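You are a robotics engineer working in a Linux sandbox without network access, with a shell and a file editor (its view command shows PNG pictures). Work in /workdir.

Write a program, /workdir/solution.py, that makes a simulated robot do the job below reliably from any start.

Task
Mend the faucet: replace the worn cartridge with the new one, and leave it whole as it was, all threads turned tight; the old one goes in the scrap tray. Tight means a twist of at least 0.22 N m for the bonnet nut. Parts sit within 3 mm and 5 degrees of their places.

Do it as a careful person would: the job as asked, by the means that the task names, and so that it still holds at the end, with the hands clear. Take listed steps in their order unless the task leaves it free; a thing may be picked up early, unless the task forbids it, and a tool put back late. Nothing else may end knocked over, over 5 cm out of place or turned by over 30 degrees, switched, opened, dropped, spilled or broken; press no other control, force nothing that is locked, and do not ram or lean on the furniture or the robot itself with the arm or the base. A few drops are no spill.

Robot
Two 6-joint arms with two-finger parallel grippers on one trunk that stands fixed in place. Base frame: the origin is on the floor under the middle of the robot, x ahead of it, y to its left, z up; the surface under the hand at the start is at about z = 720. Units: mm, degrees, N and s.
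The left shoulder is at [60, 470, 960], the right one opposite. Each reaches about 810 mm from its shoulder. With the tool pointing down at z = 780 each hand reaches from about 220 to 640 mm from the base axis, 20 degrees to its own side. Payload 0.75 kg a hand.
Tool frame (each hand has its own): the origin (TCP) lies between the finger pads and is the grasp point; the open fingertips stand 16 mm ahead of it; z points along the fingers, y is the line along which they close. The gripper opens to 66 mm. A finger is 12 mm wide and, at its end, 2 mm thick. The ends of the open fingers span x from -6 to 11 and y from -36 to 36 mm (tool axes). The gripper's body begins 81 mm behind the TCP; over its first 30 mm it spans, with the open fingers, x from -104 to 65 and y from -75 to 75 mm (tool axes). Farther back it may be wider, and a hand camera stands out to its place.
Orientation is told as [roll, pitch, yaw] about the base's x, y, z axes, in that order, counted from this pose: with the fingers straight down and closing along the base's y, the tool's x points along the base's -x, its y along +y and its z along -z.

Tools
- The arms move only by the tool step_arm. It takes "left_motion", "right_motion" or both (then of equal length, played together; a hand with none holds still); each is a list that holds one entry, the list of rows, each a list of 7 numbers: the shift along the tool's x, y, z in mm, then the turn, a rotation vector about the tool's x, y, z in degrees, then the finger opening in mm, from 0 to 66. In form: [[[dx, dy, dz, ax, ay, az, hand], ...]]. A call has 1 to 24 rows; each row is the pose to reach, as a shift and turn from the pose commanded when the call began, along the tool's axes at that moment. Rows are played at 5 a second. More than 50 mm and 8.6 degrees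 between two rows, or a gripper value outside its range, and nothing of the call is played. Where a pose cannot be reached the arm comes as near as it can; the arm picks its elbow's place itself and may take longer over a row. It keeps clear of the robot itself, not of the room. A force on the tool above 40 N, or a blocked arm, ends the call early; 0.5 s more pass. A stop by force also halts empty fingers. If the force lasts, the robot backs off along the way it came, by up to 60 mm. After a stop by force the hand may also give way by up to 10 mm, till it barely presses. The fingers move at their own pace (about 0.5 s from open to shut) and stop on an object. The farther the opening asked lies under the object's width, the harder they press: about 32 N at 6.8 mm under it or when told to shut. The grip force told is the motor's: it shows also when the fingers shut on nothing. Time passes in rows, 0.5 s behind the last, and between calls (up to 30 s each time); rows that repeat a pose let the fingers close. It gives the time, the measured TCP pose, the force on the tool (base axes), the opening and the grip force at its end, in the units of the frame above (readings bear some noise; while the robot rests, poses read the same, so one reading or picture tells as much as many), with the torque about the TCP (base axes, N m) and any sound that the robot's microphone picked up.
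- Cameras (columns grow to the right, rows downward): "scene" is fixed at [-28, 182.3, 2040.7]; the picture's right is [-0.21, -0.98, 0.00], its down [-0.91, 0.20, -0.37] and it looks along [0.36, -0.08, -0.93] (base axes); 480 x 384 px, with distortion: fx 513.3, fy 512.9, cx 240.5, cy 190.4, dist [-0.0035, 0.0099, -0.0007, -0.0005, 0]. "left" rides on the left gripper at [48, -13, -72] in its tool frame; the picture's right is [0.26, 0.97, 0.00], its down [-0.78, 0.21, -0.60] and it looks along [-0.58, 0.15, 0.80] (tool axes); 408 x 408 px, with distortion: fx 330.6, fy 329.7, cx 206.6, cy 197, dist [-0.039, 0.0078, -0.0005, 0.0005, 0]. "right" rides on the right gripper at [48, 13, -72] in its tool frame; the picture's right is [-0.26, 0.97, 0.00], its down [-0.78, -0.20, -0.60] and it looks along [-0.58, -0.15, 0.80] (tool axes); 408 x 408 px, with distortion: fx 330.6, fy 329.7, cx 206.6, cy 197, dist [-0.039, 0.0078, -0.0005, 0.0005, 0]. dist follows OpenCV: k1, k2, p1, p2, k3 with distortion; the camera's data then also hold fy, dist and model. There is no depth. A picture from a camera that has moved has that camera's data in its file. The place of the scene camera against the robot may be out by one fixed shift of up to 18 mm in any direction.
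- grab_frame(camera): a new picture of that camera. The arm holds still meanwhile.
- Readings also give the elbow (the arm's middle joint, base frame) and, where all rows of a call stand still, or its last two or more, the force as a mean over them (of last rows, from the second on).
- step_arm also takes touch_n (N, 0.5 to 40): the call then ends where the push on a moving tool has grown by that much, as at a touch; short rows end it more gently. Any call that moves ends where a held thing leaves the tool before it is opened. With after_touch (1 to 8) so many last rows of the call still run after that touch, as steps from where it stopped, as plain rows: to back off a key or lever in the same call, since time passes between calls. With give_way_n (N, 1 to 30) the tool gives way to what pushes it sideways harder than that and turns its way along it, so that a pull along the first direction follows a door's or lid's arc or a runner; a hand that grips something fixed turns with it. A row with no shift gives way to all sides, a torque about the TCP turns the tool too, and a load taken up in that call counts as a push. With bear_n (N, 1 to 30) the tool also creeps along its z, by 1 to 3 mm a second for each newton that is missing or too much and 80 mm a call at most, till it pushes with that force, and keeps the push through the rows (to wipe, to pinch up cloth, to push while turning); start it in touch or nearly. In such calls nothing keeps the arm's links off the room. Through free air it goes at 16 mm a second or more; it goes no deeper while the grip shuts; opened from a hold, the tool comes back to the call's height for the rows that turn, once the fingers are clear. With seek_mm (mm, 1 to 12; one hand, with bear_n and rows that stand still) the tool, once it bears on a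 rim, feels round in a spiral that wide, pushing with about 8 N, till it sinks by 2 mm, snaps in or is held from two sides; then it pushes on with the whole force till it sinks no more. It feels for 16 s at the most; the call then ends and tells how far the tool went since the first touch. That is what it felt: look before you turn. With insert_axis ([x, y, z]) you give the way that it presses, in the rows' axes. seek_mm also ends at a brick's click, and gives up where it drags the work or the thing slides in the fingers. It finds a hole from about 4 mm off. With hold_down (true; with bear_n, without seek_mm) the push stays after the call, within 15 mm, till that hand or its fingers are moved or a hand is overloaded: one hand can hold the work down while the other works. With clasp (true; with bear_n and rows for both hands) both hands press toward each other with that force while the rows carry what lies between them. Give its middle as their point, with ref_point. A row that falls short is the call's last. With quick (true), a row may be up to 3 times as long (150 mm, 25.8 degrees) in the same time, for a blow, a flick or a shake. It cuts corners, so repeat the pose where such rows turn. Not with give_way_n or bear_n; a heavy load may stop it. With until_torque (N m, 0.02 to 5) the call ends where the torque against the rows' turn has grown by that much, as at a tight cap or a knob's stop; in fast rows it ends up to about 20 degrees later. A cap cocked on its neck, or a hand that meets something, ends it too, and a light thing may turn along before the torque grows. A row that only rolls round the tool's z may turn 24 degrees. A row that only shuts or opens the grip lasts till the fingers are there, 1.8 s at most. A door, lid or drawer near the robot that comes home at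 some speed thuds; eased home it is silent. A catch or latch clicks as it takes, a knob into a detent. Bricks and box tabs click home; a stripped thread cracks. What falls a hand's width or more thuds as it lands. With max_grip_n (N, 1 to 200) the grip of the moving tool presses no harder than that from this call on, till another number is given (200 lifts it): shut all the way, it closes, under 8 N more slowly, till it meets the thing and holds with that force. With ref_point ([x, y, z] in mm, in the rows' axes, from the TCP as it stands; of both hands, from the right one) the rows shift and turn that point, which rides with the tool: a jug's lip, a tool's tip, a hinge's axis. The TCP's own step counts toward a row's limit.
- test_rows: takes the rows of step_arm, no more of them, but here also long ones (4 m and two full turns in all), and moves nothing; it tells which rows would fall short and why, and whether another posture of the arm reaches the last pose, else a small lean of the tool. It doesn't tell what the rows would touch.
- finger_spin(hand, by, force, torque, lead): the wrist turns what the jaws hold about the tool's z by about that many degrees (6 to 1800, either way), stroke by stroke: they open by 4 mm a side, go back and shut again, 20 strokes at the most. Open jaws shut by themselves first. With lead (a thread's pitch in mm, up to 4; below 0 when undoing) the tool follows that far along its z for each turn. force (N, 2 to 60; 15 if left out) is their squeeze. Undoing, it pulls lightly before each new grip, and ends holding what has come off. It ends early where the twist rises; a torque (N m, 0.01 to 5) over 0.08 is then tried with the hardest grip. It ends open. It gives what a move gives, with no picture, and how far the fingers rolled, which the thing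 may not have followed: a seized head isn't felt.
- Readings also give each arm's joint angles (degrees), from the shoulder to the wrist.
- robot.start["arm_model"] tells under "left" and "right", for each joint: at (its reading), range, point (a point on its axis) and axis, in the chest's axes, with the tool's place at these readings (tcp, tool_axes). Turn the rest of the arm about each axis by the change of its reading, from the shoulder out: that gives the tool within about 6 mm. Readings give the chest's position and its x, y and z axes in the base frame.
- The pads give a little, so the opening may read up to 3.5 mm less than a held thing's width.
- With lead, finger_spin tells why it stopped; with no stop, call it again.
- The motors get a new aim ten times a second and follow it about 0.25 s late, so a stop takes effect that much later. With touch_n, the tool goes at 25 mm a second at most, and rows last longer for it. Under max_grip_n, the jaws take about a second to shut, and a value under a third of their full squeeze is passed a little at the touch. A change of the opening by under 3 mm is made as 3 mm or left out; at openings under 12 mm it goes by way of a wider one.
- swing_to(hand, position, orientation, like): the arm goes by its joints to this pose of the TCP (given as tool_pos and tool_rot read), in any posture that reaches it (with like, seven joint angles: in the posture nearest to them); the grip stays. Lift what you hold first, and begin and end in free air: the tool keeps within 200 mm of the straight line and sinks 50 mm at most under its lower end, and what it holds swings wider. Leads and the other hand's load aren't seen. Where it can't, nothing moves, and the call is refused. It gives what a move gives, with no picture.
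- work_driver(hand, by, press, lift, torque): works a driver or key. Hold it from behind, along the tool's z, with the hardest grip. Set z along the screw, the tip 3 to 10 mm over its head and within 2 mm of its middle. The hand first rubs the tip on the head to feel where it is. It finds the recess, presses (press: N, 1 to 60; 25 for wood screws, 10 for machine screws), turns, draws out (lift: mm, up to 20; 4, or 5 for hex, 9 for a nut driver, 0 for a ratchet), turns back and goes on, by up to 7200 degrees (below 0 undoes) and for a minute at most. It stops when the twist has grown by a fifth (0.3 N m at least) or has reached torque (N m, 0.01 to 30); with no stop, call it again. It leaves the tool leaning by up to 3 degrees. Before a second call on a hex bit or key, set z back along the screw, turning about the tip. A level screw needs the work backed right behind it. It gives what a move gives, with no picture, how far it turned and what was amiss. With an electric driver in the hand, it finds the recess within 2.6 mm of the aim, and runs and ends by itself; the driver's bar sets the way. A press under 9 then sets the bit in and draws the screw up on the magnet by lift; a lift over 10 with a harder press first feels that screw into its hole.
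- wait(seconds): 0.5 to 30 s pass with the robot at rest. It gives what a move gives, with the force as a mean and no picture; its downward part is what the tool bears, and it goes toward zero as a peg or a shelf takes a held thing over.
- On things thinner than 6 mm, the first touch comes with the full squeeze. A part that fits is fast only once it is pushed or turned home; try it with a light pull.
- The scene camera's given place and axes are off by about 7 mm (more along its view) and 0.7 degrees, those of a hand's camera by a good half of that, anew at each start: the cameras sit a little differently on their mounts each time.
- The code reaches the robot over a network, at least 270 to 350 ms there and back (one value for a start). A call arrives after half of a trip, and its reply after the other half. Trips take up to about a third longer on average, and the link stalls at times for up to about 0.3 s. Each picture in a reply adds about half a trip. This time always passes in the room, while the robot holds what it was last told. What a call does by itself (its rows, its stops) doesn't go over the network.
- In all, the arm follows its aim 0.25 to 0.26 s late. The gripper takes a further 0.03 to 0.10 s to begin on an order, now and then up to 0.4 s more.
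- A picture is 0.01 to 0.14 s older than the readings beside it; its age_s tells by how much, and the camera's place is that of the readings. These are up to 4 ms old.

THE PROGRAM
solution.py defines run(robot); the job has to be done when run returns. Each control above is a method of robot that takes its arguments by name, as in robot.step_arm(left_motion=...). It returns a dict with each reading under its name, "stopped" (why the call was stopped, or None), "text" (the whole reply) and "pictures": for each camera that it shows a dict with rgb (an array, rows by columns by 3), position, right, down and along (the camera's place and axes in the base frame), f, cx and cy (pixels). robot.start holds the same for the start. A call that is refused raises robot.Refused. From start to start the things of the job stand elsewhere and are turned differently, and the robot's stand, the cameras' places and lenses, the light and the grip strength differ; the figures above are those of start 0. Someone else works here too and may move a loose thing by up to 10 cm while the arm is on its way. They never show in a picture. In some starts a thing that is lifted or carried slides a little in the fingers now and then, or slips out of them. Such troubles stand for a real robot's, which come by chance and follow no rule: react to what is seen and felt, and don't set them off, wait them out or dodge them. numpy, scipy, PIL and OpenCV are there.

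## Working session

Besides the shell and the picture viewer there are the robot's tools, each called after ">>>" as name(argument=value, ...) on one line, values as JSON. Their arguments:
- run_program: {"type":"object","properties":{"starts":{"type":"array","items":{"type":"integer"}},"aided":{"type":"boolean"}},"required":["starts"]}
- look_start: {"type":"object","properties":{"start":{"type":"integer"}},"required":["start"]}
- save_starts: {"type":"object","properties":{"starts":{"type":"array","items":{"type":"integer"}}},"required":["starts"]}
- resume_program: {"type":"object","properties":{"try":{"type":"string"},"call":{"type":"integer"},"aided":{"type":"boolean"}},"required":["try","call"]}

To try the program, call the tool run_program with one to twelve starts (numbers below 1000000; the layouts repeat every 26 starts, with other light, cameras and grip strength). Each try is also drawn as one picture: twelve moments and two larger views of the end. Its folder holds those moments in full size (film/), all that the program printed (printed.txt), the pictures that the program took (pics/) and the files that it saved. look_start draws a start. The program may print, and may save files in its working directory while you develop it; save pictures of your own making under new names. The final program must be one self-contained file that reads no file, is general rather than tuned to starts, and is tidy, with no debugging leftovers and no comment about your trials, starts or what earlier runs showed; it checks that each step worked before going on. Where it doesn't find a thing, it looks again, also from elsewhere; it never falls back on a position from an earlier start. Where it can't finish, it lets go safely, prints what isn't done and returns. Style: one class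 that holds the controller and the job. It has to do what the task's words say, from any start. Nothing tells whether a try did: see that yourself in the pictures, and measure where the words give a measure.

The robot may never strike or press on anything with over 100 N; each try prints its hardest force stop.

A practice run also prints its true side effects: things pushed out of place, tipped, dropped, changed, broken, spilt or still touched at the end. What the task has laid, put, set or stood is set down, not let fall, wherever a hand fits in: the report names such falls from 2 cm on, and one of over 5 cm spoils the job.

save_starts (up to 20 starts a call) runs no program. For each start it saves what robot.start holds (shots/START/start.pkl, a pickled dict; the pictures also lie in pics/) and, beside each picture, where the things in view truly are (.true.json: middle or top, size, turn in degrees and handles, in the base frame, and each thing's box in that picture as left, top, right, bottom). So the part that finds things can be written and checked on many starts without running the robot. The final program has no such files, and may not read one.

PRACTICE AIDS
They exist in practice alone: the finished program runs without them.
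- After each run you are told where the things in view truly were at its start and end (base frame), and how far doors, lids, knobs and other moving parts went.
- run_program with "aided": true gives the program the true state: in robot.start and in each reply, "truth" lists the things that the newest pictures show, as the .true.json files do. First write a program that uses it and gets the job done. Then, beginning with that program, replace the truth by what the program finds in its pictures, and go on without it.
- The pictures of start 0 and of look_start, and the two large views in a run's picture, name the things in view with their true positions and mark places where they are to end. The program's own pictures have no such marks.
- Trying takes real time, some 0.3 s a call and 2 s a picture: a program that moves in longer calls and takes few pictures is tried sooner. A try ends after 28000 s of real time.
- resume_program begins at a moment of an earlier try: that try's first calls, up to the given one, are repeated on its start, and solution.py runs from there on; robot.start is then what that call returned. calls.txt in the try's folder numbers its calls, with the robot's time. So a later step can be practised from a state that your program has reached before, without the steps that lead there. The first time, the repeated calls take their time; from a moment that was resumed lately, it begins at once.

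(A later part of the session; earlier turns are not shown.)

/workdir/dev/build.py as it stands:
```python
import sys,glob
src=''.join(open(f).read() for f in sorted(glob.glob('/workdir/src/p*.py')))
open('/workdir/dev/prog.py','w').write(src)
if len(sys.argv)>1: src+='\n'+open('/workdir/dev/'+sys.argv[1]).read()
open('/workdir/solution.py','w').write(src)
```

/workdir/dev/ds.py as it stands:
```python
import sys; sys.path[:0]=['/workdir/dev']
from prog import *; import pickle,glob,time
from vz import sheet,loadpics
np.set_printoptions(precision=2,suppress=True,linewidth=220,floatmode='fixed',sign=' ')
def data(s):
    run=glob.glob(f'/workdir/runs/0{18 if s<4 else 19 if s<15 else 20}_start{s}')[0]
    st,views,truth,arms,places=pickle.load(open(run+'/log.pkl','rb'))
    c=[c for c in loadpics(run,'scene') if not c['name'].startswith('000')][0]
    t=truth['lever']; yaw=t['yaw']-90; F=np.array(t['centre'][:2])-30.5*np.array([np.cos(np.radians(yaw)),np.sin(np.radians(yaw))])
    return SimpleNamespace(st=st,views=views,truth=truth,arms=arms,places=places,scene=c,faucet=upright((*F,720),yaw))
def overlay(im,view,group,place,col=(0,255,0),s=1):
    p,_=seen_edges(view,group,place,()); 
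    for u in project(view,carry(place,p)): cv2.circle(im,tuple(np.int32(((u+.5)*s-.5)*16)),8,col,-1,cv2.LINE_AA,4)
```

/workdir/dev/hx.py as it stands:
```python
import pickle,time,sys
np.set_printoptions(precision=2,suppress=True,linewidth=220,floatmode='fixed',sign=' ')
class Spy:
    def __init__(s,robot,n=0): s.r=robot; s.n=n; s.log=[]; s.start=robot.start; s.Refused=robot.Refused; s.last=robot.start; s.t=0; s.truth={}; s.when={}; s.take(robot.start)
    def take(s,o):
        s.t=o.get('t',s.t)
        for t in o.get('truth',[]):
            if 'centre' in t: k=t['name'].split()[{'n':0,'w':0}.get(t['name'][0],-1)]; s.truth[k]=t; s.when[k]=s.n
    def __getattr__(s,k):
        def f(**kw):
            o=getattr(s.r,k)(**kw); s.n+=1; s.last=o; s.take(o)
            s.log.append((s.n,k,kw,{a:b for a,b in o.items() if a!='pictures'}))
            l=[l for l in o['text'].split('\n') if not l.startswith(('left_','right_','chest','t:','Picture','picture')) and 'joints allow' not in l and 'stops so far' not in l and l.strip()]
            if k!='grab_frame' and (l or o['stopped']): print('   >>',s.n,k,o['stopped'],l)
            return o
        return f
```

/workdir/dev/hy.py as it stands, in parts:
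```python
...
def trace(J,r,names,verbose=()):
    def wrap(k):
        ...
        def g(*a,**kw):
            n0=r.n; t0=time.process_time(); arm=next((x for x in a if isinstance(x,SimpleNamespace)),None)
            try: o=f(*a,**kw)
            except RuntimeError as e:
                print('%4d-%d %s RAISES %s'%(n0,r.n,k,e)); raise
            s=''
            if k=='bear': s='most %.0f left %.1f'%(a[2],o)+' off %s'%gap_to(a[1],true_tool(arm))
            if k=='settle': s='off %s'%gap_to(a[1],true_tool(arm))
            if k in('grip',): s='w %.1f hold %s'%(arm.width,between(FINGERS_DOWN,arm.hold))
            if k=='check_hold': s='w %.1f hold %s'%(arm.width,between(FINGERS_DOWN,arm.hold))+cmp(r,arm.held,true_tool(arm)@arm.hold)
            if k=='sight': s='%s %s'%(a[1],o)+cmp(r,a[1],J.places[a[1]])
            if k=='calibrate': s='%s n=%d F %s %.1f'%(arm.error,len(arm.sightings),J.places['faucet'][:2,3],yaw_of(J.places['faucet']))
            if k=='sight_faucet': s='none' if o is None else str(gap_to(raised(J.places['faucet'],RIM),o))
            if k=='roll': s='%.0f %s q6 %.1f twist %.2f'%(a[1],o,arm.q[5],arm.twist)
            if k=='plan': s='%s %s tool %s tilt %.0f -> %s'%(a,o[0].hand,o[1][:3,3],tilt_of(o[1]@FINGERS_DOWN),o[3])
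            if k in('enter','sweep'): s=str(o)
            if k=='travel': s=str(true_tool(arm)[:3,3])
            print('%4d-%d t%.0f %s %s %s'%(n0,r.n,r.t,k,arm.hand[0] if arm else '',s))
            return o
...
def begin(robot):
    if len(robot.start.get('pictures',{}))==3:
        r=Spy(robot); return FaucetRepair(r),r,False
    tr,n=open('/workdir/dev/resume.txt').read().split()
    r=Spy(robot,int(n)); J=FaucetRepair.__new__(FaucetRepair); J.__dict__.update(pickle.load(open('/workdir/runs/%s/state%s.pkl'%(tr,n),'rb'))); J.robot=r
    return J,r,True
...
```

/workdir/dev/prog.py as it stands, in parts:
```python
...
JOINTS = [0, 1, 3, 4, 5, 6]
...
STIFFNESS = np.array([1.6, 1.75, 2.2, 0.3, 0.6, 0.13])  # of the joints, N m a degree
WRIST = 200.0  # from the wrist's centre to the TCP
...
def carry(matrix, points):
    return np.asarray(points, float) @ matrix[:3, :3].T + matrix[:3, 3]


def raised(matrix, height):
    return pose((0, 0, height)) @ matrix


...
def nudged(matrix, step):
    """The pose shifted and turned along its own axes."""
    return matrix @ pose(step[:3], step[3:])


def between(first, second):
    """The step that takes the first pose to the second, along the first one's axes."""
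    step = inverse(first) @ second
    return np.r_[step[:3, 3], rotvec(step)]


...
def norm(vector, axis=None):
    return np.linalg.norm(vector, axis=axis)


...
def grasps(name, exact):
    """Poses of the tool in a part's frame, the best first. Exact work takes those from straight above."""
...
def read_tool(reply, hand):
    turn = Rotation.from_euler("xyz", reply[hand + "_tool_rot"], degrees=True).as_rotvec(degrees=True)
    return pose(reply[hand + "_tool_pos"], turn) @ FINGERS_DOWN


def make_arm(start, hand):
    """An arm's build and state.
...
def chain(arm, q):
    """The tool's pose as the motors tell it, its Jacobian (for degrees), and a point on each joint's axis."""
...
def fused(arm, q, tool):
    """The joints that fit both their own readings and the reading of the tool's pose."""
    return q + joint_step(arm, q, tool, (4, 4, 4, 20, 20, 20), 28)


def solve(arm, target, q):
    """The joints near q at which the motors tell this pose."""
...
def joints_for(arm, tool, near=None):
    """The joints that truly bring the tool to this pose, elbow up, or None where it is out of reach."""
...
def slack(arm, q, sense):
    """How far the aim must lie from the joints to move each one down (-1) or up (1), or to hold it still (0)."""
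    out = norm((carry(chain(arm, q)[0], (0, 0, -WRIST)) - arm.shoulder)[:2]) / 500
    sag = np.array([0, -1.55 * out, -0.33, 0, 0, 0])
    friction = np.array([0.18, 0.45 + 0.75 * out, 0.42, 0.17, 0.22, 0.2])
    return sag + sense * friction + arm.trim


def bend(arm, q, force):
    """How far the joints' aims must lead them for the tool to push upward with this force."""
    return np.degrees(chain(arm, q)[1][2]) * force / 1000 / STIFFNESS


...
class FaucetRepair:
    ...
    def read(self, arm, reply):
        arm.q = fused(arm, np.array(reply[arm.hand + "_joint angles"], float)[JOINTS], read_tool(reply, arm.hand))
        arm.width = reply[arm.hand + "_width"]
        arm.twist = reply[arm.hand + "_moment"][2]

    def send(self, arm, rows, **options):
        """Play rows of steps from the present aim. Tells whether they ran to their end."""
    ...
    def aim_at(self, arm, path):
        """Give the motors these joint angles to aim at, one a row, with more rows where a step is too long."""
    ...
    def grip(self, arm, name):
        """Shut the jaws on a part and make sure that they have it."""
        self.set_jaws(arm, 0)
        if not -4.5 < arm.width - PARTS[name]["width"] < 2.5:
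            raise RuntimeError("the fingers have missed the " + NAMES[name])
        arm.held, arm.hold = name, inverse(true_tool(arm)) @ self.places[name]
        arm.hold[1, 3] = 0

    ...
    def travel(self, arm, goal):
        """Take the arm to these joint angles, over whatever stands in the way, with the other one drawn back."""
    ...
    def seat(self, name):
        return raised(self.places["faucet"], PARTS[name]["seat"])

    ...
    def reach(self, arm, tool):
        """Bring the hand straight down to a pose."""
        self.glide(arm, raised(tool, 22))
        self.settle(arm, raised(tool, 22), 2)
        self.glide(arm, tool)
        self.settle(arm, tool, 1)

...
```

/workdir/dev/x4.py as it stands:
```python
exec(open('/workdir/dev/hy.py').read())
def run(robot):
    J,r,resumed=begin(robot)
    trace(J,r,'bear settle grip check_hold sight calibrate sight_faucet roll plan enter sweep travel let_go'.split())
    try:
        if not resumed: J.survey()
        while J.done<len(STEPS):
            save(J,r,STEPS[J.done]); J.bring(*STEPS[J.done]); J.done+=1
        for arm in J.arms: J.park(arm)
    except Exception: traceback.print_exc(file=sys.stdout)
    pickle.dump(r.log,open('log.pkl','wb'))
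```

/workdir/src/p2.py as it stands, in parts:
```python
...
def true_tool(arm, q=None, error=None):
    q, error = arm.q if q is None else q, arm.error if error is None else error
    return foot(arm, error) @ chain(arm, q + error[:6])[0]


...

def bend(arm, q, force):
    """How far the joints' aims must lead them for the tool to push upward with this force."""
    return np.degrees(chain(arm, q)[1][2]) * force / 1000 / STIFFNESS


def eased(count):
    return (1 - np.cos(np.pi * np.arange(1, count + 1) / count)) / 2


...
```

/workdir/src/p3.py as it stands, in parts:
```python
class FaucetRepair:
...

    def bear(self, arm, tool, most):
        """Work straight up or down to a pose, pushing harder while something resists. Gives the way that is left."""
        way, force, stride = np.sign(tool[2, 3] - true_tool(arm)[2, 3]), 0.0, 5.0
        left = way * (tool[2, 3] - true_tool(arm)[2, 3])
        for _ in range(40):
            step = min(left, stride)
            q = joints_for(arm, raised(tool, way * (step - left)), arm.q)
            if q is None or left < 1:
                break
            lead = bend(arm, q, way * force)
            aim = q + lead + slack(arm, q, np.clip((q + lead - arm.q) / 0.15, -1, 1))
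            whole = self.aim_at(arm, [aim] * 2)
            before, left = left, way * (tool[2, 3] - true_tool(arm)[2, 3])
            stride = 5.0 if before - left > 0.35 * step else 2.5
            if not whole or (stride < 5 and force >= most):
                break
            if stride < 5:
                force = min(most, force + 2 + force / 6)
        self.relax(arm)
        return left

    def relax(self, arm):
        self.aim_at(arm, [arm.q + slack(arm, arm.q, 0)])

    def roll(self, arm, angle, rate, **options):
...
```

>>> resume_program(try="021_start4", call=83, aided=true)

```text
start 4: the program crashed; ended at 197 s after 10 calls; force stops 0; side effects: faucet nut is still touched; picture: runs/023_start4/film.png
truly, at the start (base frame, mm): new cartridge middle [295.0, 37.0, 758.0], turned 145.0 degrees; trim dome middle [420.0, 50.0, 856.0], turned -90.0 degrees; faucet lever middle [389.0, 50.0, 892.0], turned -90.0 degrees; scrap tray top [410.0, -240.0, 724.0], turned -90.0 degrees; scrap tray middle [410.0, -240.0, 734.0], turned -90.0 degrees
truly, at the end (base frame, mm): new cartridge middle [295.0, 37.0, 758.0], turned 145.0 degrees; bonnet nut middle [420.0, 50.0, 852.0], turned -90.0 degrees; trim dome middle [496.0, 400.0, 736.0], turned -99.0 degrees; faucet lever middle [468.0, 263.0, 739.0], turned -116.0 degrees; worn cartridge middle [419.0, 50.0, 853.0], turned -90.0 degrees; scrap tray top [410.0, -240.0, 724.0], turned -90.0 degrees; scrap tray middle [410.0, -240.0, 734.0], turned -90.0 degrees; faucet leaflet middle [770.0, -88.0, 853.0], turned -80.0 degrees
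ramp
[48, 54, 59, 65, 71, 76, 82, 88, 93, 99, 105, 111, 117, 122, 128, 134, 140, 146, 151, 157, 163, 169, 175, 181]
   >> 90 step_arm stopped in row 12 (left hand): the arm was blocked; the commanded pose is now the measured one ['stopped in row 12 (left hand): the arm was blocked; the commanded pose is now the measured one']
ramp t193.1 p [ 421.10   54.20  866.80] r [-1.20  2.90  0.00] F [ 5.40 -5.30  3.50] w 50.0
relaxed t194.3 p [ 421.10   54.30  866.70] r [-1.30  2.60  0.00] F [ 12.60 -14.00   0.80] w 50.0
f 14 lead [ -5.83 -13.77 -71.43   6.38  -5.17   0.35] t195.5 p [ 420.80   54.00  866.90] r [-1.50  2.60  0.10] F [  3.30  -2.80 -27.00] w 50.2
   >> 93 step_arm stopped in row 1 (left hand): the held thing left the tool; the commanded pose is now the measured one ['stopped in row 1 (left hand): the held thing left the tool; the commanded pose is now the measured one']
Traceback (most recent call last):
  File "solution.py", line 1356, in run
    ok=J.aim_at(arm,[aim(f)]); show('f %.0f lead %s'%(f,lead(f)))
  File "solution.py", line 776, in aim_at
    return all(self.send(arm, [between(arm.aim, aim) for aim in aims[k:k + 24]]) for k in range(1, len(aims), 24))
  File "solution.py", line 776, in <genexpr>
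    return all(self.send(arm, [between(arm.aim, aim) for aim in aims[k:k + 24]]) for k in range(1, len(aims), 24))
               ~~~~~~~~~^^^^^^^^^^^^^^^^^^^^^^^^^^^^^^^^^^^^^^^^^^^^^^^^^^^^^^^^
  File "solution.py", line 759, in send
    self.lose(arm)
    ~~~~~~~~~^^^^^
  File "solution.py", line 766, in lose
    raise RuntimeError("the %s has slipped out of the fingers" % NAMES[name])
RuntimeError: the bonnet nut has slipped out of the fingers
```

```bash
cd /workdir; cat > dev/x5.py <<'E'
exec(open('/workdir/dev/hy.py').read())
def run(robot):
    J,r,resumed=begin(robot)
    arm=J.main; tool=J.seat('worn')@grasps('worn',True)[0]
    J.travel(arm,joints_for(arm,raised(tool,50))); J.reach(arm,tool); J.grip(arm,'worn')
    def show(tag):
        o=r.last; print(tag,'t%.1f'%o['t'],'p',np.array(o['left_tool_pos']),'r',np.array(o['left_tool_rot']),'F',np.array(o['left_ft_force']),'w',o['left_width'])
    q0=arm.q.copy(); base=q0+slack(arm,q0,0)
    def aim(f): return base+bend(arm,q0,f)
    def lead(f): return between(chain(arm,q0)[0],chain(arm,aim(f))[0])
    for f in np.arange(10,40,1.):
        ok=J.aim_at(arm,[aim(f)]*6); show('f %.0f lead %s'%(f,lead(f)))
        if not ok: break
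    J.aim_at(arm,[base]*2); show('relaxed')
    for f in np.arange(14,40,2.):
        ok=J.aim_at(arm,[aim(f-5),aim(f),aim(f),aim(f-5)]); show('pulse %.0f lead %s'%(f,lead(f)))
        if not ok: break
    J.aim_at(arm,[base]*2); show('relaxed')
    try:
        ok=J.send(arm,[np.zeros(6)]*24,bear_n=25,insert_axis=[0,0,-1]); show('bear'); print(r.last['text'])
        ok=J.send(arm,[np.zeros(6)]*24,bear_n=25,insert_axis=[0,0,-1]); show('bear')
    except robot.Refused as e: print('refused',e)
    pickle.dump(r.log,open('log.pkl','wb'))
E
python dev/build.py x5.py
```

```text
(no output)
```

>>> resume_program(try="021_start4", call=83, aided=true)

```text
start 4: the program crashed; ended at 217 s after 20 calls; force stops 0; side effects: none; picture: runs/024_start4/film.png
truly, at the start (base frame, mm): new cartridge middle [295.0, 37.0, 758.0], turned 145.0 degrees; trim dome middle [420.0, 50.0, 856.0], turned -90.0 degrees; faucet lever middle [389.0, 50.0, 892.0], turned -90.0 degrees; scrap tray top [410.0, -240.0, 724.0], turned -90.0 degrees; scrap tray middle [410.0, -240.0, 734.0], turned -90.0 degrees
truly, at the end (base frame, mm): new cartridge middle [295.0, 37.0, 758.0], turned 145.0 degrees; bonnet nut middle [420.0, 50.0, 852.0], turned -90.0 degrees; trim dome middle [496.0, 400.0, 736.0], turned -99.0 degrees; worn cartridge middle [419.0, 50.0, 853.0], turned -90.0 degrees; scrap tray top [410.0, -240.0, 724.0], turned -90.0 degrees; scrap tray middle [410.0, -240.0, 734.0], turned -90.0 degrees; faucet leaflet middle [770.0, -88.0, 853.0], turned -80.0 degrees
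f 15 lead [ -4.25 -12.17 -75.30   6.71  -5.52   0.38] t200.4 p [ 419.80   54.10  885.00] r [-1.30  2.70 -0.60] F [ -4.10   4.40 -31.50] w 9.0
f 16 lead [ -4.29 -12.64 -79.16   7.06  -5.80   0.40] t202.5 p [ 420.20   54.00  886.00] r [-1.20  2.80 -0.60] F [ -4.80   7.00 -33.40] w 9.0
f 17 lead [ -4.31 -13.08 -83.02   7.41  -6.07   0.42] t204.5 p [ 420.30   54.00  886.00] r [-1.20  2.80 -0.60] F [  1.10   0.20 -30.20] w 9.0
   >> 97 step_arm stopped in row 3 (left hand): the arm was blocked; the commanded pose is now the measured one ['stopped in row 3 (left hand): the arm was blocked; the commanded pose is now the measured one']
f 18 lead [ -4.31 -13.50 -86.88   7.75  -6.35   0.45] t205.8 p [ 420.50   54.20  886.00] r [-1.20  2.80 -0.60] F [ 0.80  0.20  0.00] w 9.0
relaxed t207.0 p [ 420.50   54.20  885.90] r [-1.30  2.70 -0.60] F [ 14.60 -15.50  -0.50] w 9.0
pulse 14 lead [ -4.19 -11.69 -71.45   6.37  -5.25   0.36] t208.6 p [ 420.30   53.90  887.40] r [-1.20  2.70 -0.60] F [  5.90  -5.40 -21.10] w 9.0
pulse 16 lead [ -4.29 -12.64 -79.16   7.06  -5.80   0.40] t210.2 p [ 420.40   53.90  887.60] r [-1.30  2.70 -0.60] F [  3.90  -3.50 -24.30] w 9.0
   >> 101 step_arm stopped in row 4 (left hand): the arm was blocked; the commanded pose is now the measured one ['stopped in row 4 (left hand): the arm was blocked; the commanded pose is now the measured one']
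pulse 18 lead [ -4.31 -13.50 -86.88   7.75  -6.35   0.45] t211.8 p [ 420.50   54.10  887.70] r [-1.20  2.70 -0.60] F [ 0.40  0.00 -1.50] w 9.0
relaxed t213.1 p [ 420.60   54.10  887.60] r [-1.30  2.60 -0.60] F [ 14.20 -14.00   0.60] w 9.0
   >> 103 step_arm stopped in row 18 (left hand): the held thing left the tool; the commanded pose is now the measured one ['stopped in row 18 (left hand): the held thing left the tool; the commanded pose is now the measured one']
Traceback (most recent call last):
  File "solution.py", line 1361, in run
    ok=J.send(arm,[np.zeros(6)]*24,bear_n=25,insert_axis=[0,0,-1]); show('bear'); print(r.last['text'])
  File "solution.py", line 759, in send
    self.lose(arm)
    ~~~~~~~~~^^^^^
  File "solution.py", line 766, in lose
    raise RuntimeError("the %s has slipped out of the fingers" % NAMES[name])
RuntimeError: the worn cartridge has slipped out of the fingers
```

```bash
cd /workdir/dev; cat > t5.py <<'E'
from ds import *
st=pickle.load(open('/workdir/shots/4/start.pkl','rb')); arm=make_arm(st,'left')
rows=[]; aim=None
for n,k,kw,o in pickle.load(open('/workdir/runs/021_start4/log.pkl','rb')):
    if k=='swing_to' and kw['hand']=='left':
        aim=read_tool({'left_tool_pos':kw['position'],'left_tool_rot':kw['orientation']},'left')
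    elif k=='step_arm' and 'left_motion' in kw:
        if o['stopped']: aim=None
        if aim is None: continue
        aim=nudged(aim,np.array(kw['left_motion'][0][-1][:6]))
        q=fused(arm,np.array(o['left_joint angles'])[JOINTS],read_tool(o,'left')); qa=solve(arm,aim,q)
        Jc=chain(arm,q)[1]; tau=np.degrees(Jc[:3]).T@np.array(o['left_ft_force'])/1000+Jc[3:].T@np.array(o['left_moment'])
        out=norm((carry(chain(arm,q)[0],(0,0,-WRIST))-arm.shoulder)[:2])/500
        rows.append(np.r_[n,qa-q,tau,out])
rows=np.array(rows); print(len(rows))
for j in range(6):
    A=np.c_[rows[:,1+j],np.ones(len(rows)),rows[:,13]]; c=np.linalg.lstsq(A,-rows[:,7+j],rcond=None)[0]
    print(j,c,'rms',np.std(A@c+rows[:,7+j]),'range',rows[:,1+j].min(),rows[:,1+j].max())
print(rows[rows[:,0]>140])
E
python t5.py
```

```text
118
0 [ 0.44 -0.08  0.13] rms 0.3243379007319501 range -0.2706953482606629 0.13623809578839996
1 [ 2.64  0.11  3.69] rms 1.9185859431038155 range -6.729691534877887 0.9376734225909082
2 [ 3.96 -0.36  2.52] rms 2.496205105544919 range -1.9003386778236333 0.43244268410410314
3 [ 0.65 -0.12  0.12] rms 0.13490952533195535 range -0.3887203643679986 0.27809910302769847
4 [ 0.93 -0.97  1.30] rms 1.5540819032952844 range -0.4098039561204345 1.1711397959747671
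5 [ 0.05 -0.01  0.01] rms 0.03397677616130811 range -0.8728276342187087 0.9232903764842604
[[141.00   0.03  -1.68  -0.33   0.02   0.03   0.38   0.01  -1.11  -2.87   0.13  -2.13   0.02   1.10]
 [142.00   0.03  -1.56  -0.62  -0.09   0.34   0.19  -0.15  -3.74  -5.81   0.20  -3.48  -0.01   1.10]
 [143.00  -0.01  -0.55  -1.47  -0.00   1.17   0.35   0.43   1.45   4.00  -0.12   2.93  -0.09   1.11]
 [144.00  -0.03  -3.66  -1.45   0.15   0.72   0.11  -0.24   5.14   1.44  -0.10  -1.57  -0.03   1.11]
 [145.00  -0.00  -4.38  -1.55   0.18   0.33   0.18  -0.69   9.24   6.19  -0.57   0.96  -0.02   1.11]
 [146.00   0.03  -4.52  -1.40   0.05   0.22   0.27  -0.06  12.12   7.98  -0.18   1.20  -0.01   1.11]
 [147.00   0.04  -4.55  -1.70   0.02   0.53   0.26  -0.26  12.12   7.05  -0.20   0.24   0.00   1.11]
 [148.00   0.06  -5.37  -1.82   0.14   0.22   0.27  -0.29  10.56   3.27  -0.28  -2.46  -0.02   1.11]
 [149.00   0.07  -6.37  -1.56   0.19  -0.33   0.26  -0.39  13.26   6.58  -0.47  -0.72  -0.01   1.11]
 [150.00   0.06  -6.56  -1.80   0.07   0.04   0.27  -0.63  12.81   5.37  -0.37  -1.74  -0.01   1.11]
 [151.00   0.05  -6.67  -1.69   0.11   0.07   0.29  -0.35  12.65   5.49  -0.21  -1.52   0.02   1.11]
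 [152.00   0.02  -6.73  -1.90   0.21   0.37   0.19  -0.60  12.66   4.26  -0.29  -2.85   0.01   1.11]]
```

```bash
cd /workdir; cat runs/024_start4/printed.txt | head -9; cat runs/024_start4/calls.txt | tail -22
```

```text
f 10 lead [ -3.78  -9.55 -56.12   4.98  -4.14   0.28] t190.3 p [ 419.90   54.10  884.80] r [-1.30  2.60 -0.60] F [ -4.80   6.50 -24.20] w 9.0
f 11 lead [ -3.91 -10.12 -59.94   5.32  -4.42   0.30] t192.3 p [ 419.90   54.10  884.80] r [-1.20  2.60 -0.60] F [  1.40  -0.90 -23.60] w 9.0
f 12 lead [ -4.02 -10.66 -63.77   5.67  -4.69   0.32] t194.4 p [ 419.90   54.10  884.80] r [-1.30  2.60 -0.60] F [ -2.20   1.70 -25.90] w 9.0
f 13 lead [ -4.12 -11.18 -67.61   6.02  -4.97   0.34] t196.4 p [ 419.90   54.10  884.80] r [-1.30  2.70 -0.60] F [  5.80  -4.50 -24.30] w 9.0
f 14 lead [ -4.19 -11.69 -71.45   6.37  -5.25   0.36] t198.4 p [ 420.00   54.10  884.80] r [-1.30  2.70 -0.60] F [  8.70  -9.60 -23.00] w 9.0
f 15 lead [ -4.25 -12.17 -75.30   6.71  -5.52   0.38] t200.4 p [ 419.80   54.10  885.00] r [-1.30  2.70 -0.60] F [ -4.10   4.40 -31.50] w 9.0
f 16 lead [ -4.29 -12.64 -79.16   7.06  -5.80   0.40] t202.5 p [ 420.20   54.00  886.00] r [-1.20  2.80 -0.60] F [ -4.80   7.00 -33.40] w 9.0
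f 17 lead [ -4.31 -13.08 -83.02   7.41  -6.07   0.42] t204.5 p [ 420.30   54.00  886.00] r [-1.20  2.80 -0.60] F [  1.10   0.20 -30.20] w 9.0
   >> 97 step_arm stopped in row 3 (left hand): the arm was blocked; the commanded pose is now the measured one ['stopped in row 3 (left hand): the arm was blocked; the commanded pose is now the measured one']
82 175.6 s step_arm
83 175.9 s grab_frame
84 178.3 s step_arm
85 182.3 s step_arm
86 184.5 s step_arm
87 186.6 s step_arm
88 188.2 s step_arm
89 190.3 s step_arm
90 192.3 s step_arm
91 194.4 s step_arm
92 196.4 s step_arm
93 198.4 s step_arm
94 200.4 s step_arm
95 202.5 s step_arm
96 204.5 s step_arm
97 205.8 s step_arm
98 207.0 s step_arm
99 208.6 s step_arm
100 210.2 s step_arm
101 211.8 s step_arm
102 213.1 s step_arm
103 217.3 s step_arm
```

```bash
cd /workdir; python - <<'E'
p=open('src/p3.py').read()
old=p[p.index("    def bear("):p.index("    def relax(")]
new='''    def bear(self, arm, tool, most):
        """Work straight up or down to a pose, pushing harder while something resists. Gives the way that is left."""
        way, force, stalls = np.sign(tool[2, 3] - true_tool(arm)[2, 3]), 0.0, 0
        left = way * (tool[2, 3] - true_tool(arm)[2, 3])
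        for _ in range(60):
            q = joints_for(arm, raised(tool, way * (min(left, 4) - left)), arm.q)
            if q is None or left < 1 or stalls > 1 + most / 8:
                break
            aim, full = leading(arm, q, way * force)
            if not self.aim_at(arm, [aim] * 2):
                most = 0.85 * force
                force = most
            before, left = left, way * (tool[2, 3] - true_tool(arm)[2, 3])
            self.note = (force, full)
            if before - left > 0.9:
                stalls = 0
            elif force >= most or not full:
                stalls += 1
            else:
                force = min(most, force + 1.5 + force / 8)
        self.relax(arm)
        return left

'''
p=p.replace(old,new)
open('src/p3.py','w').write(p)
p=open('src/p2.py').read()
old=p[p.index("def bend("):p.index("def eased(")]
new='''def leading(arm, q, force):
    """The aim that takes the joints to q against a force from above, and whether the motors allow all of that lead."""
    tool, jacobian, _ = chain(arm, arm.q)
    for share in np.linspace(1, 0, 30):
        aim = q + np.degrees(jacobian[2]) * share * force / 1000 / STIFFNESS
        aim += slack(arm, q, np.clip((aim - arm.q) / 0.15, -1, 1))
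        lead = between(tool, chain(arm, aim)[0])
        if norm(lead[:3]) < 80 and norm(lead[3:]) < 9.3:
            break
    return aim, share == 1


'''
p=p.replace(old,new)
open('src/p2.py','w').write(p)
p=open('dev/hy.py').read()
p=p.replace("s='most %.0f left %.1f'%(a[2],o)+","s='most %.0f used %.1f %s left %.1f'%(a[2],*getattr(J,'note',(0,0)),o)+")
open('dev/hy.py','w').write(p)
E
echo "021_start4 135" > dev/resume.txt; python dev/build.py x4.py
```

```text
(no output)
```

>>> resume_program(try="021_start4", call=135, aided=true)

```text
start 4: the program ran to its end; ended at 833 s after 272 calls; force stops 1, the hardest at 40 N; side effects: none; picture: runs/025_start4/film.png
truly, at the start (base frame, mm): new cartridge middle [295.0, 37.0, 758.0], turned 145.0 degrees; trim dome middle [420.0, 50.0, 856.0], turned -90.0 degrees; faucet lever middle [389.0, 50.0, 892.0], turned -90.0 degrees; scrap tray top [410.0, -240.0, 724.0], turned -90.0 degrees; scrap tray middle [410.0, -240.0, 734.0], turned -90.0 degrees
truly, at the end (base frame, mm): trim dome middle [420.0, 50.0, 856.0], turned -101.0 degrees; faucet lever middle [389.0, 50.0, 892.0], turned -90.0 degrees; worn cartridge middle [407.0, -238.0, 763.0], turned -56.0 degrees
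left hand): the torque grew by the amount asked; the commanded pose is now the measured one']
 331-332 t704 roll l 70 False q6 -85.6 twist -0.33
 332-333 t705 let_go l 
=== state 335 ('dome', 'faucet')
 335-335 t708 plan  ('dome', 'faucet') left tool [ 500.66  407.98  744.83] tilt 0 -> faucet
 335-338 t719 travel l [ 499.55  407.79  796.19]
 338-339 t719 sight l dome True | est-true [ 4.54  7.86 -0.34] yaw 172/-9 tilt 0/0
 340-340 t722 settle l off [ 0.14 -0.26  0.90 -0.10  0.15  0.20]
 341-341 t724 settle l off [-0.66 -0.05 -0.82 -0.03  0.35 -0.03]
 341-342 t726 grip l w 54.9 hold [ -0.50   0.00 -24.42  -0.12  -0.19 171.17]
 343-344 t728 check_hold l w 54.8 hold [  0.71   0.04 -24.14  -0.50   0.22 171.15] | est-true [ 4.80  7.66 -0.07] yaw 172/-9 tilt 0/0
 344-347 t738 travel l [ 429.24   56.40  925.97]
 347-348 t738 check_hold l w 54.8 hold [  0.62   0.03 -24.13  -0.21   0.24 171.31] | est-true [ 10.11   7.69   0.52] yaw 172/-9 tilt 0/0
 349-350 t742 settle l off [ 0.42 -0.03  0.63 -0.14 -0.06  0.10]
 350-354 t747 bear l most 4 used 0.0 True left 0.2 off [-0.66  0.52  0.71  0.28  0.26 -0.04]
 348-354 t747 enter l True
   >> 359 step_arm None ['heard: snap']
 354-365 t760 bear l most 28 used 12.3 True left -5.7 off [-1.84 -0.11 -5.33  0.16  0.28  0.18]
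 365-366 t762 let_go l 
=== state 367 ('lever', 'faucet')
 367-367 t764 plan  ('lever', 'faucet') left tool [ 503.06  257.73  741.19] tilt 0 -> faucet
 367-370 t772 travel l [ 503.33  258.17  789.77]
 370-371 t772 sight l lever True | est-true [ 7.85  8.45 -0.15] yaw 153/-26 tilt 0/0
 372-372 t775 settle l off [-1.11  1.12 -0.69  0.12  0.26  0.01]
 373-374 t779 settle l off [ 0.39 -0.10 -0.45 -0.03 -0.07 -0.03]
 374-375 t781 grip l w 43.0 hold [  -0.35    0.00  -20.69    0.00    0.03 -179.98]
 376-377 t783 check_hold l w 43.0 hold [   0.14   -0.06  -20.72    1.31   -0.31 -178.55] | est-true [ 7.65  7.30 -0.66] yaw 155/-26 tilt 0/1
 377-380 t791 travel l [ 430.25   58.03  922.37]
 380-381 t791 check_hold l w 43.0 hold [  -0.24    0.23  -20.58    0.53    0.71 -178.40] | est-true [10.46  6.74 -0.29] yaw -179/0 tilt 1/1
 382-388 t804 settle l off [ 0.02  0.64 -0.84 -0.16 -0.08  0.07]
 388-393 t810 bear l most 4 used 0.0 True left -0.1 off [-0.21  0.97 -0.06  0.18  0.20  0.08]
 381-393 t810 enter l True
   >> 399 step_arm None ['heard: snap']
 393-404 t823 bear l most 28 used 12.3 True left -4.6 off [-0.84  0.05 -4.58  0.35  0.11 -0.17]
 404-405 t825 let_go l 
 406-407 t833 travel l [  260.41   493.23  1062.22]
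```

```bash
cd /workdir; cat runs/025_start4/printed.txt | cut -c1-200 | head -130
```

```text
=== state 135 ('worn', 'tray')
 135-135 t293 plan  ('worn', 'tray') left tool [ 429.89   57.37  883.50] tilt 0 -> (np.float64(281.60036997303695), np.float64(-45.15967644701369), np.float64(720.0))
 135-137 t300 travel l [ 429.70   57.23  933.85]
 138-138 t300 sight_faucet l [ 0.14 -0.04 -0.30 -0.01 -0.03 -0.17]
 138-138 t300 calibrate l [ 0.00  0.21 -0.24 -2.66 -0.97  1.75 -0.00  0.00 -0.56  0.03  0.02 -0.00  1.79 -2.57 -7.47 -0.33  0.00 -0.25] n=18 F [ 429.89   57.37] -179.1
 139-139 t303 settle l off [-0.79  0.69 -0.22 -0.06 -0.02 -0.14]
 140-141 t307 settle l off [ 0.72 -0.80  1.26 -0.63 -0.56 -0.13]
 141-142 t309 grip l w 9.0 hold [  -1.16    0.00  -70.19   -0.75    0.86 -179.87]
   >> 167 step_arm stopped in row 2 (left hand): the force on the tool passed its limit at 40 N (the readings are from after the stop); the commanded pose is now the measured one ['stopped in row 2 (l
 142-167 t339 bear l most 30 used 12.3 False left -0.3 off [ 2.35 -3.67 11.03 -1.50 -1.04 -0.04]
 169-170 t342 check_hold l w 9.0 hold [  -0.23    0.78  -71.47   -0.22    1.18 -179.38] | est-true [10.13  7.31 -1.76] yaw -178/0 tilt 1/1
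 170-173 t351 travel l [282.87 -44.65 841.24]
 173-174 t351 check_hold l w 9.0 hold [   0.23    0.35  -70.88    0.88    0.54 -179.72] | est-true [11.91  4.71 -1.61] yaw 114/-68 tilt 1/1
 175-182 t362 bear l most 3 used 3.0 True left 7.0 off [ 0.78 -1.09  6.99 -0.51 -0.24  0.01]
 182-183 t364 let_go l 
 184-185 t367 sight l worn True | est-true [11.54  5.18 -1.56] yaw 114/-67 tilt 0/0
 185-185 t367 plan  ('worn', 'tray') right tool [282.13 -46.15 788.44] tilt 0 -> tray
 185-188 t377 travel l [  260.18   492.92  1061.32]
 185-191 t387 travel r [280.04 -43.66 840.40]
 191-192 t387 sight r worn True | est-true [ 9.02  7.95 -0.85] yaw 114/-67 tilt 0/0
 193-194 t392 settle r off [-1.55  0.13  1.63 -0.32 -0.99  0.14]
 195-199 t400 settle r off [-0.44 -0.70 -1.32  0.34 -0.53 -0.15]
 199-200 t402 grip r w 9.0 hold [  -0.07    0.00  -67.73    0.08   -1.04 -179.77]
 201-202 t404 check_hold r w 9.0 hold [  1.19  -0.41 -67.60   0.22   0.42 179.57] | est-true [10.06  7.77 -0.36] yaw 113/-67 tilt 0/1
 202-206 t417 travel r [ 411.62 -239.59  841.98]
 206-207 t417 sight r tray True | est-true [ 7.65  7.81 -1.99] yaw 91/0 tilt 0/0
 207-208 t420 travel r [ 412.68 -232.04  839.99]
 208-209 t420 check_hold r w 9.0 hold [  1.19  -0.34 -67.03  -0.29   0.41 178.70] | est-true [10.58  6.63 -1.03] yaw -147/33 tilt 0/0
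 210-216 t430 bear r most 3 used 3.0 True left 9.4 off [ 0.80  2.39  9.45  0.45 -0.57  0.01]
 216-217 t432 let_go r 
 218-219 t434 sight r worn True | est-true [10.34  8.28 -1.27] yaw -147/34 tilt 0/0
=== state 219 ('new', 'faucet')
 219-219 t434 plan  ('new', 'faucet') left tool [ 294.00   32.00  789.00] tilt 0 -> faucet
 219-221 t441 travel r [ 258.24 -492.86 1060.91]
 219-225 t454 travel l [ 296.14   32.04  840.34]
 225-226 t454 sight l new True | est-true [10.47  6.85 -0.29] yaw 56/-125 tilt 0/0
 226-226 t454 plan  ('new', 'faucet') left tool [ 304.65   42.65  788.71] tilt 0 -> faucet
 226-227 t458 travel l [ 304.17   43.05  839.33]
 227-228 t458 sight l new True | est-true [10.26  6.24 -0.26] yaw 56/-125 tilt 0/0
 229-229 t462 settle l off [-0.73  0.54  0.14  0.15  0.07  0.02]
 230-230 t464 settle l off [ 0.19 -0.10  0.38  0.18  0.07 -0.12]
 230-231 t465 grip l w 9.0 hold [  -1.06    0.00  -69.39   -0.24   -0.19 -179.75]
 232-233 t468 check_hold l w 9.0 hold [   0.18   -0.59  -70.25   -0.50   -0.94 -179.16] | est-true [ 9.85  5.89 -2.26] yaw 56/-125 tilt 1/0
 233-237 t481 travel l [ 429.11   57.56  928.27]
 237-238 t481 check_hold l w 9.0 hold [  -0.33   -0.41  -70.95   -1.88   -0.74 -179.28] | est-true [10.26  6.92 -2.77] yaw -179/-1 tilt 1/0
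 239-239 t483 settle l off [-0.34  0.15 -0.99 -0.00  0.00  0.16]
 239-247 t493 bear l most 4 used 4.0 True left -0.4 off [-0.55  0.15 -0.70 -0.15 -0.13 -0.03]
 238-247 t493 enter l True
 247-266 t516 bear l most 28 used 9.6 True left 0.8 off [ 0.53  0.40  1.05 -0.02 -0.09 -0.10]
 266-267 t518 let_go l 
=== state 268 ('nut', 'faucet')
 268-268 t520 plan  ('nut', 'faucet') left tool [ 327.32  278.75  741.06] tilt 0 -> faucet
 268-270 t527 travel l [ 327.19  279.12  791.05]
 270-271 t527 sight l nut True | est-true [ 7.32  6.00  0.35] yaw -167/132 tilt 0/0
 272-272 t530 settle l off [ 0.28  0.46  0.11  0.03 -0.08  0.27]
 273-274 t533 settle l off [-0.31  0.61  0.41  0.28  0.24 -0.04]
 274-275 t535 grip l w 50.0 hold [ -0.24   0.00 -21.56  -0.09   0.18 172.46]
 276-277 t538 check_hold l w 50.0 hold [ -0.13  -0.14 -21.48  -0.36   0.73 172.28] | est-true [ 7.37  5.73 -0.17] yaw -167/133 tilt 1/0
 277-280 t547 travel l [ 429.88   58.59  922.06]
 280-281 t547 check_hold l w 50.0 hold [ -0.14  -0.15 -21.50  -0.36   0.56 172.54] | est-true [ 9.65  6.83 -0.45] yaw 174/113 tilt 0/1
 282-283 t552 settle l off [-0.29  0.14 -0.35  0.01 -0.11  0.07]
 283-292 t562 bear l most 4 used 4.0 True left 1.5 off [-0.07 -0.19  1.59 -0.22 -0.33  0.03]
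 281-292 t562 enter l True
 292-297 t568 bear l most 3 used 3.0 True left 7.3 off [ 0.07 -0.01  7.32 -0.28 -0.29 -0.03]
 297-298 t570 let_go l 
 298-298 t570 sweep l [-110, 200]
 298-299 t572 roll l -110 True q6 156.2 twist 0.00
 299-299 t572 settle l off [ 0.50 -0.75  0.38  0.03 -0.21 -0.89]
 299-300 t574 grip l w 50.0 hold [  1.14   0.00 -25.55   0.02  -0.34  62.74]
 300-301 t583 roll l 70 True q6 87.4 twist 0.07
 301-302 t588 roll l 70 True q6 17.3 twist 0.11
 302-303 t594 roll l 70 True q6 -52.6 twist 0.08
 303-304 t600 roll l 70 True q6 -122.7 twist 0.07
 304-305 t601 let_go l 
 305-306 t605 roll l -280 True q6 156.4 twist -0.02
 306-309 t610 settle l off [ 0.32 -0.14  1.00  0.48  0.43  0.24]
 309-310 t611 grip l w 49.3 hold [  0.23   0.00 -25.46   0.13   0.65  62.28]
 310-311 t620 roll l 70 True q6 87.5 twist 0.02
 311-312 t625 roll l 70 True q6 17.4 twist 0.04
 312-313 t631 roll l 70 True q6 -52.5 twist 0.06
 313-314 t637 roll l 70 True q6 -122.3 twist 0.13
 314-315 t638 let_go l 
 315-316 t642 roll l -280 True q6 155.8 twist -0.05
 316-319 t647 settle l off [ 0.40  0.06  0.25  0.15 -0.08  0.24]
 319-320 t648 grip l w 49.2 hold [  0.59   0.00 -23.69   0.08  -0.02  62.68]
 320-321 t654 roll l 70 True q6 87.6 twist 0.10
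 321-322 t660 roll l 70 True q6 17.5 twist 0.11
 322-323 t665 roll l 70 True q6 -52.6 twist 0.02
 323-324 t671 roll l 70 True q6 -122.5 twist 0.07
 324-325 t672 let_go l 
 325-326 t676 roll l -280 True q6 156.3 twist -0.01
 326-327 t678 settle l off [ 0.33 -0.05  0.48  0.19  0.08 -0.10]
 327-328 t679 grip l w 50.0 hold [  0.32   0.00 -22.65   0.09   0.14  62.59]
 328-329 t688 roll l 70 True q6 87.3 twist 0.12
 329-330 t694 roll l 70 True q6 17.1 twist 0.10
 330-331 t700 roll l 70 True q6 -52.3 twist 0.16
   >> 332 step_arm stopped in row 13 (left hand): the torque grew by the amount asked; the commanded pose is now the measured one ['stopped in row 13 (left hand): the torque grew by the amount asked; 
 331-332 t704 roll l 70 False q6 -85.6 twist -0.33
 332-333 t705 let_go l 
=== state 335 ('dome', 'faucet')
 335-335 t708 plan  ('dome', 'faucet') left tool [ 500.66  407.98  744.83] tilt 0 -> faucet
 335-338 t719 travel l [ 499.55  407.79  796.19]
 338-339 t719 sight l dome True | est-true [ 4.54  7.86 -0.34] yaw 172/-9 tilt 0/0
 340-340 t722 settle l off [ 0.14 -0.26  0.90 -0.10  0.15  0.20]
 341-341 t724 settle l off [-0.66 -0.05 -0.82 -0.03  0.35 -0.03]
 341-342 t726 grip l w 54.9 hold [ -0.50   0.00 -24.42  -0.12  -0.19 171.17]
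 343-344 t728 check_hold l w 54.8 hold [  0.71   0.04 -24.14  -0.50   0.22 171.15] | est-true [ 4.80  7.66 -0.07] yaw 172/-9 tilt 0/0
 344-347 t738 travel l [ 429.24   56.40  925.97]
 347-348 t738 check_hold l w 54.8 hold [  0.62   0.03 -24.13  -0.21   0.24 171.31] | est-true [ 10.11   7.69   0.52] yaw 172/-9 tilt 0/0
 349-350 t742 settle l off [ 0.42 -0.03  0.63 -0.14 -0.06  0.10]
 350-354 t747 bear l most 4 used 0.0 True left 0.2 off [-0.66  0.52  0.71  0.28  0.26 -0.04]
 348-354 t747 enter l True
   >> 359 step_arm None ['heard: snap']
 354-365 t760 bear l most 28 used 12.3 True left -5.7 off [-1.84 -0.11 -5.33  0.16  0.28  0.18]
 365-366 t762 let_go l 
=== state 367 ('lever', 'faucet')
 367-367 t764 plan  ('lever', 'faucet') left tool [ 503.06  257.73  741.19] tilt 0 -> faucet
 367-370 t772 travel l [ 503.33  258.17  789.77]
 370-371 t772 sight l lever True | est-true [ 7.85  8.45 -0.15] yaw 153/-26 tilt 0/0
 372-372 t775 settle l off [-1.11  1.12 -0.69  0.12  0.26  0.01]
 373-374 t779 settle l off [ 0.39 -0.10 -0.45 -0.03 -0.07 -0.03]
 374-375 t781 grip l w 43.0 hold [  -0.35    0.00  -20.69    0.00    0.03 -179.98]
 376-377 t783 check_hold l w 43.0 hold [   0.14   -0.06  -20.72    1.31   -0.31 -178.55] | est-true [ 7.65  7.30 -0.66] yaw 155/-26 tilt 0/1
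 377-380 t791 travel l [ 430.25   58.03  922.37]
 380-381 t791 check_hold l w 43.0 hold [  -0.24    0.23  -20.58    0.53    0.71 -178.40] | est-true [10.46  6.74 -0.29] yaw -179/0 tilt 1/1
 382-388 t804 settle l off [ 0.02  0.64 -0.84 -0.16 -0.08  0.07]
 388-393 t810 bear l most 4 used 0.0 True left -0.1 off [-0.21  0.97 -0.06  0.18  0.20  0.08]
 381-393 t810 enter l True
   >> 399 step_arm None ['heard: snap']
 393-404 t823 bear l most 28 used 12.3 True left -4.6 off [-0.84  0.05 -4.58  0.35  0.11 -0.17]
```

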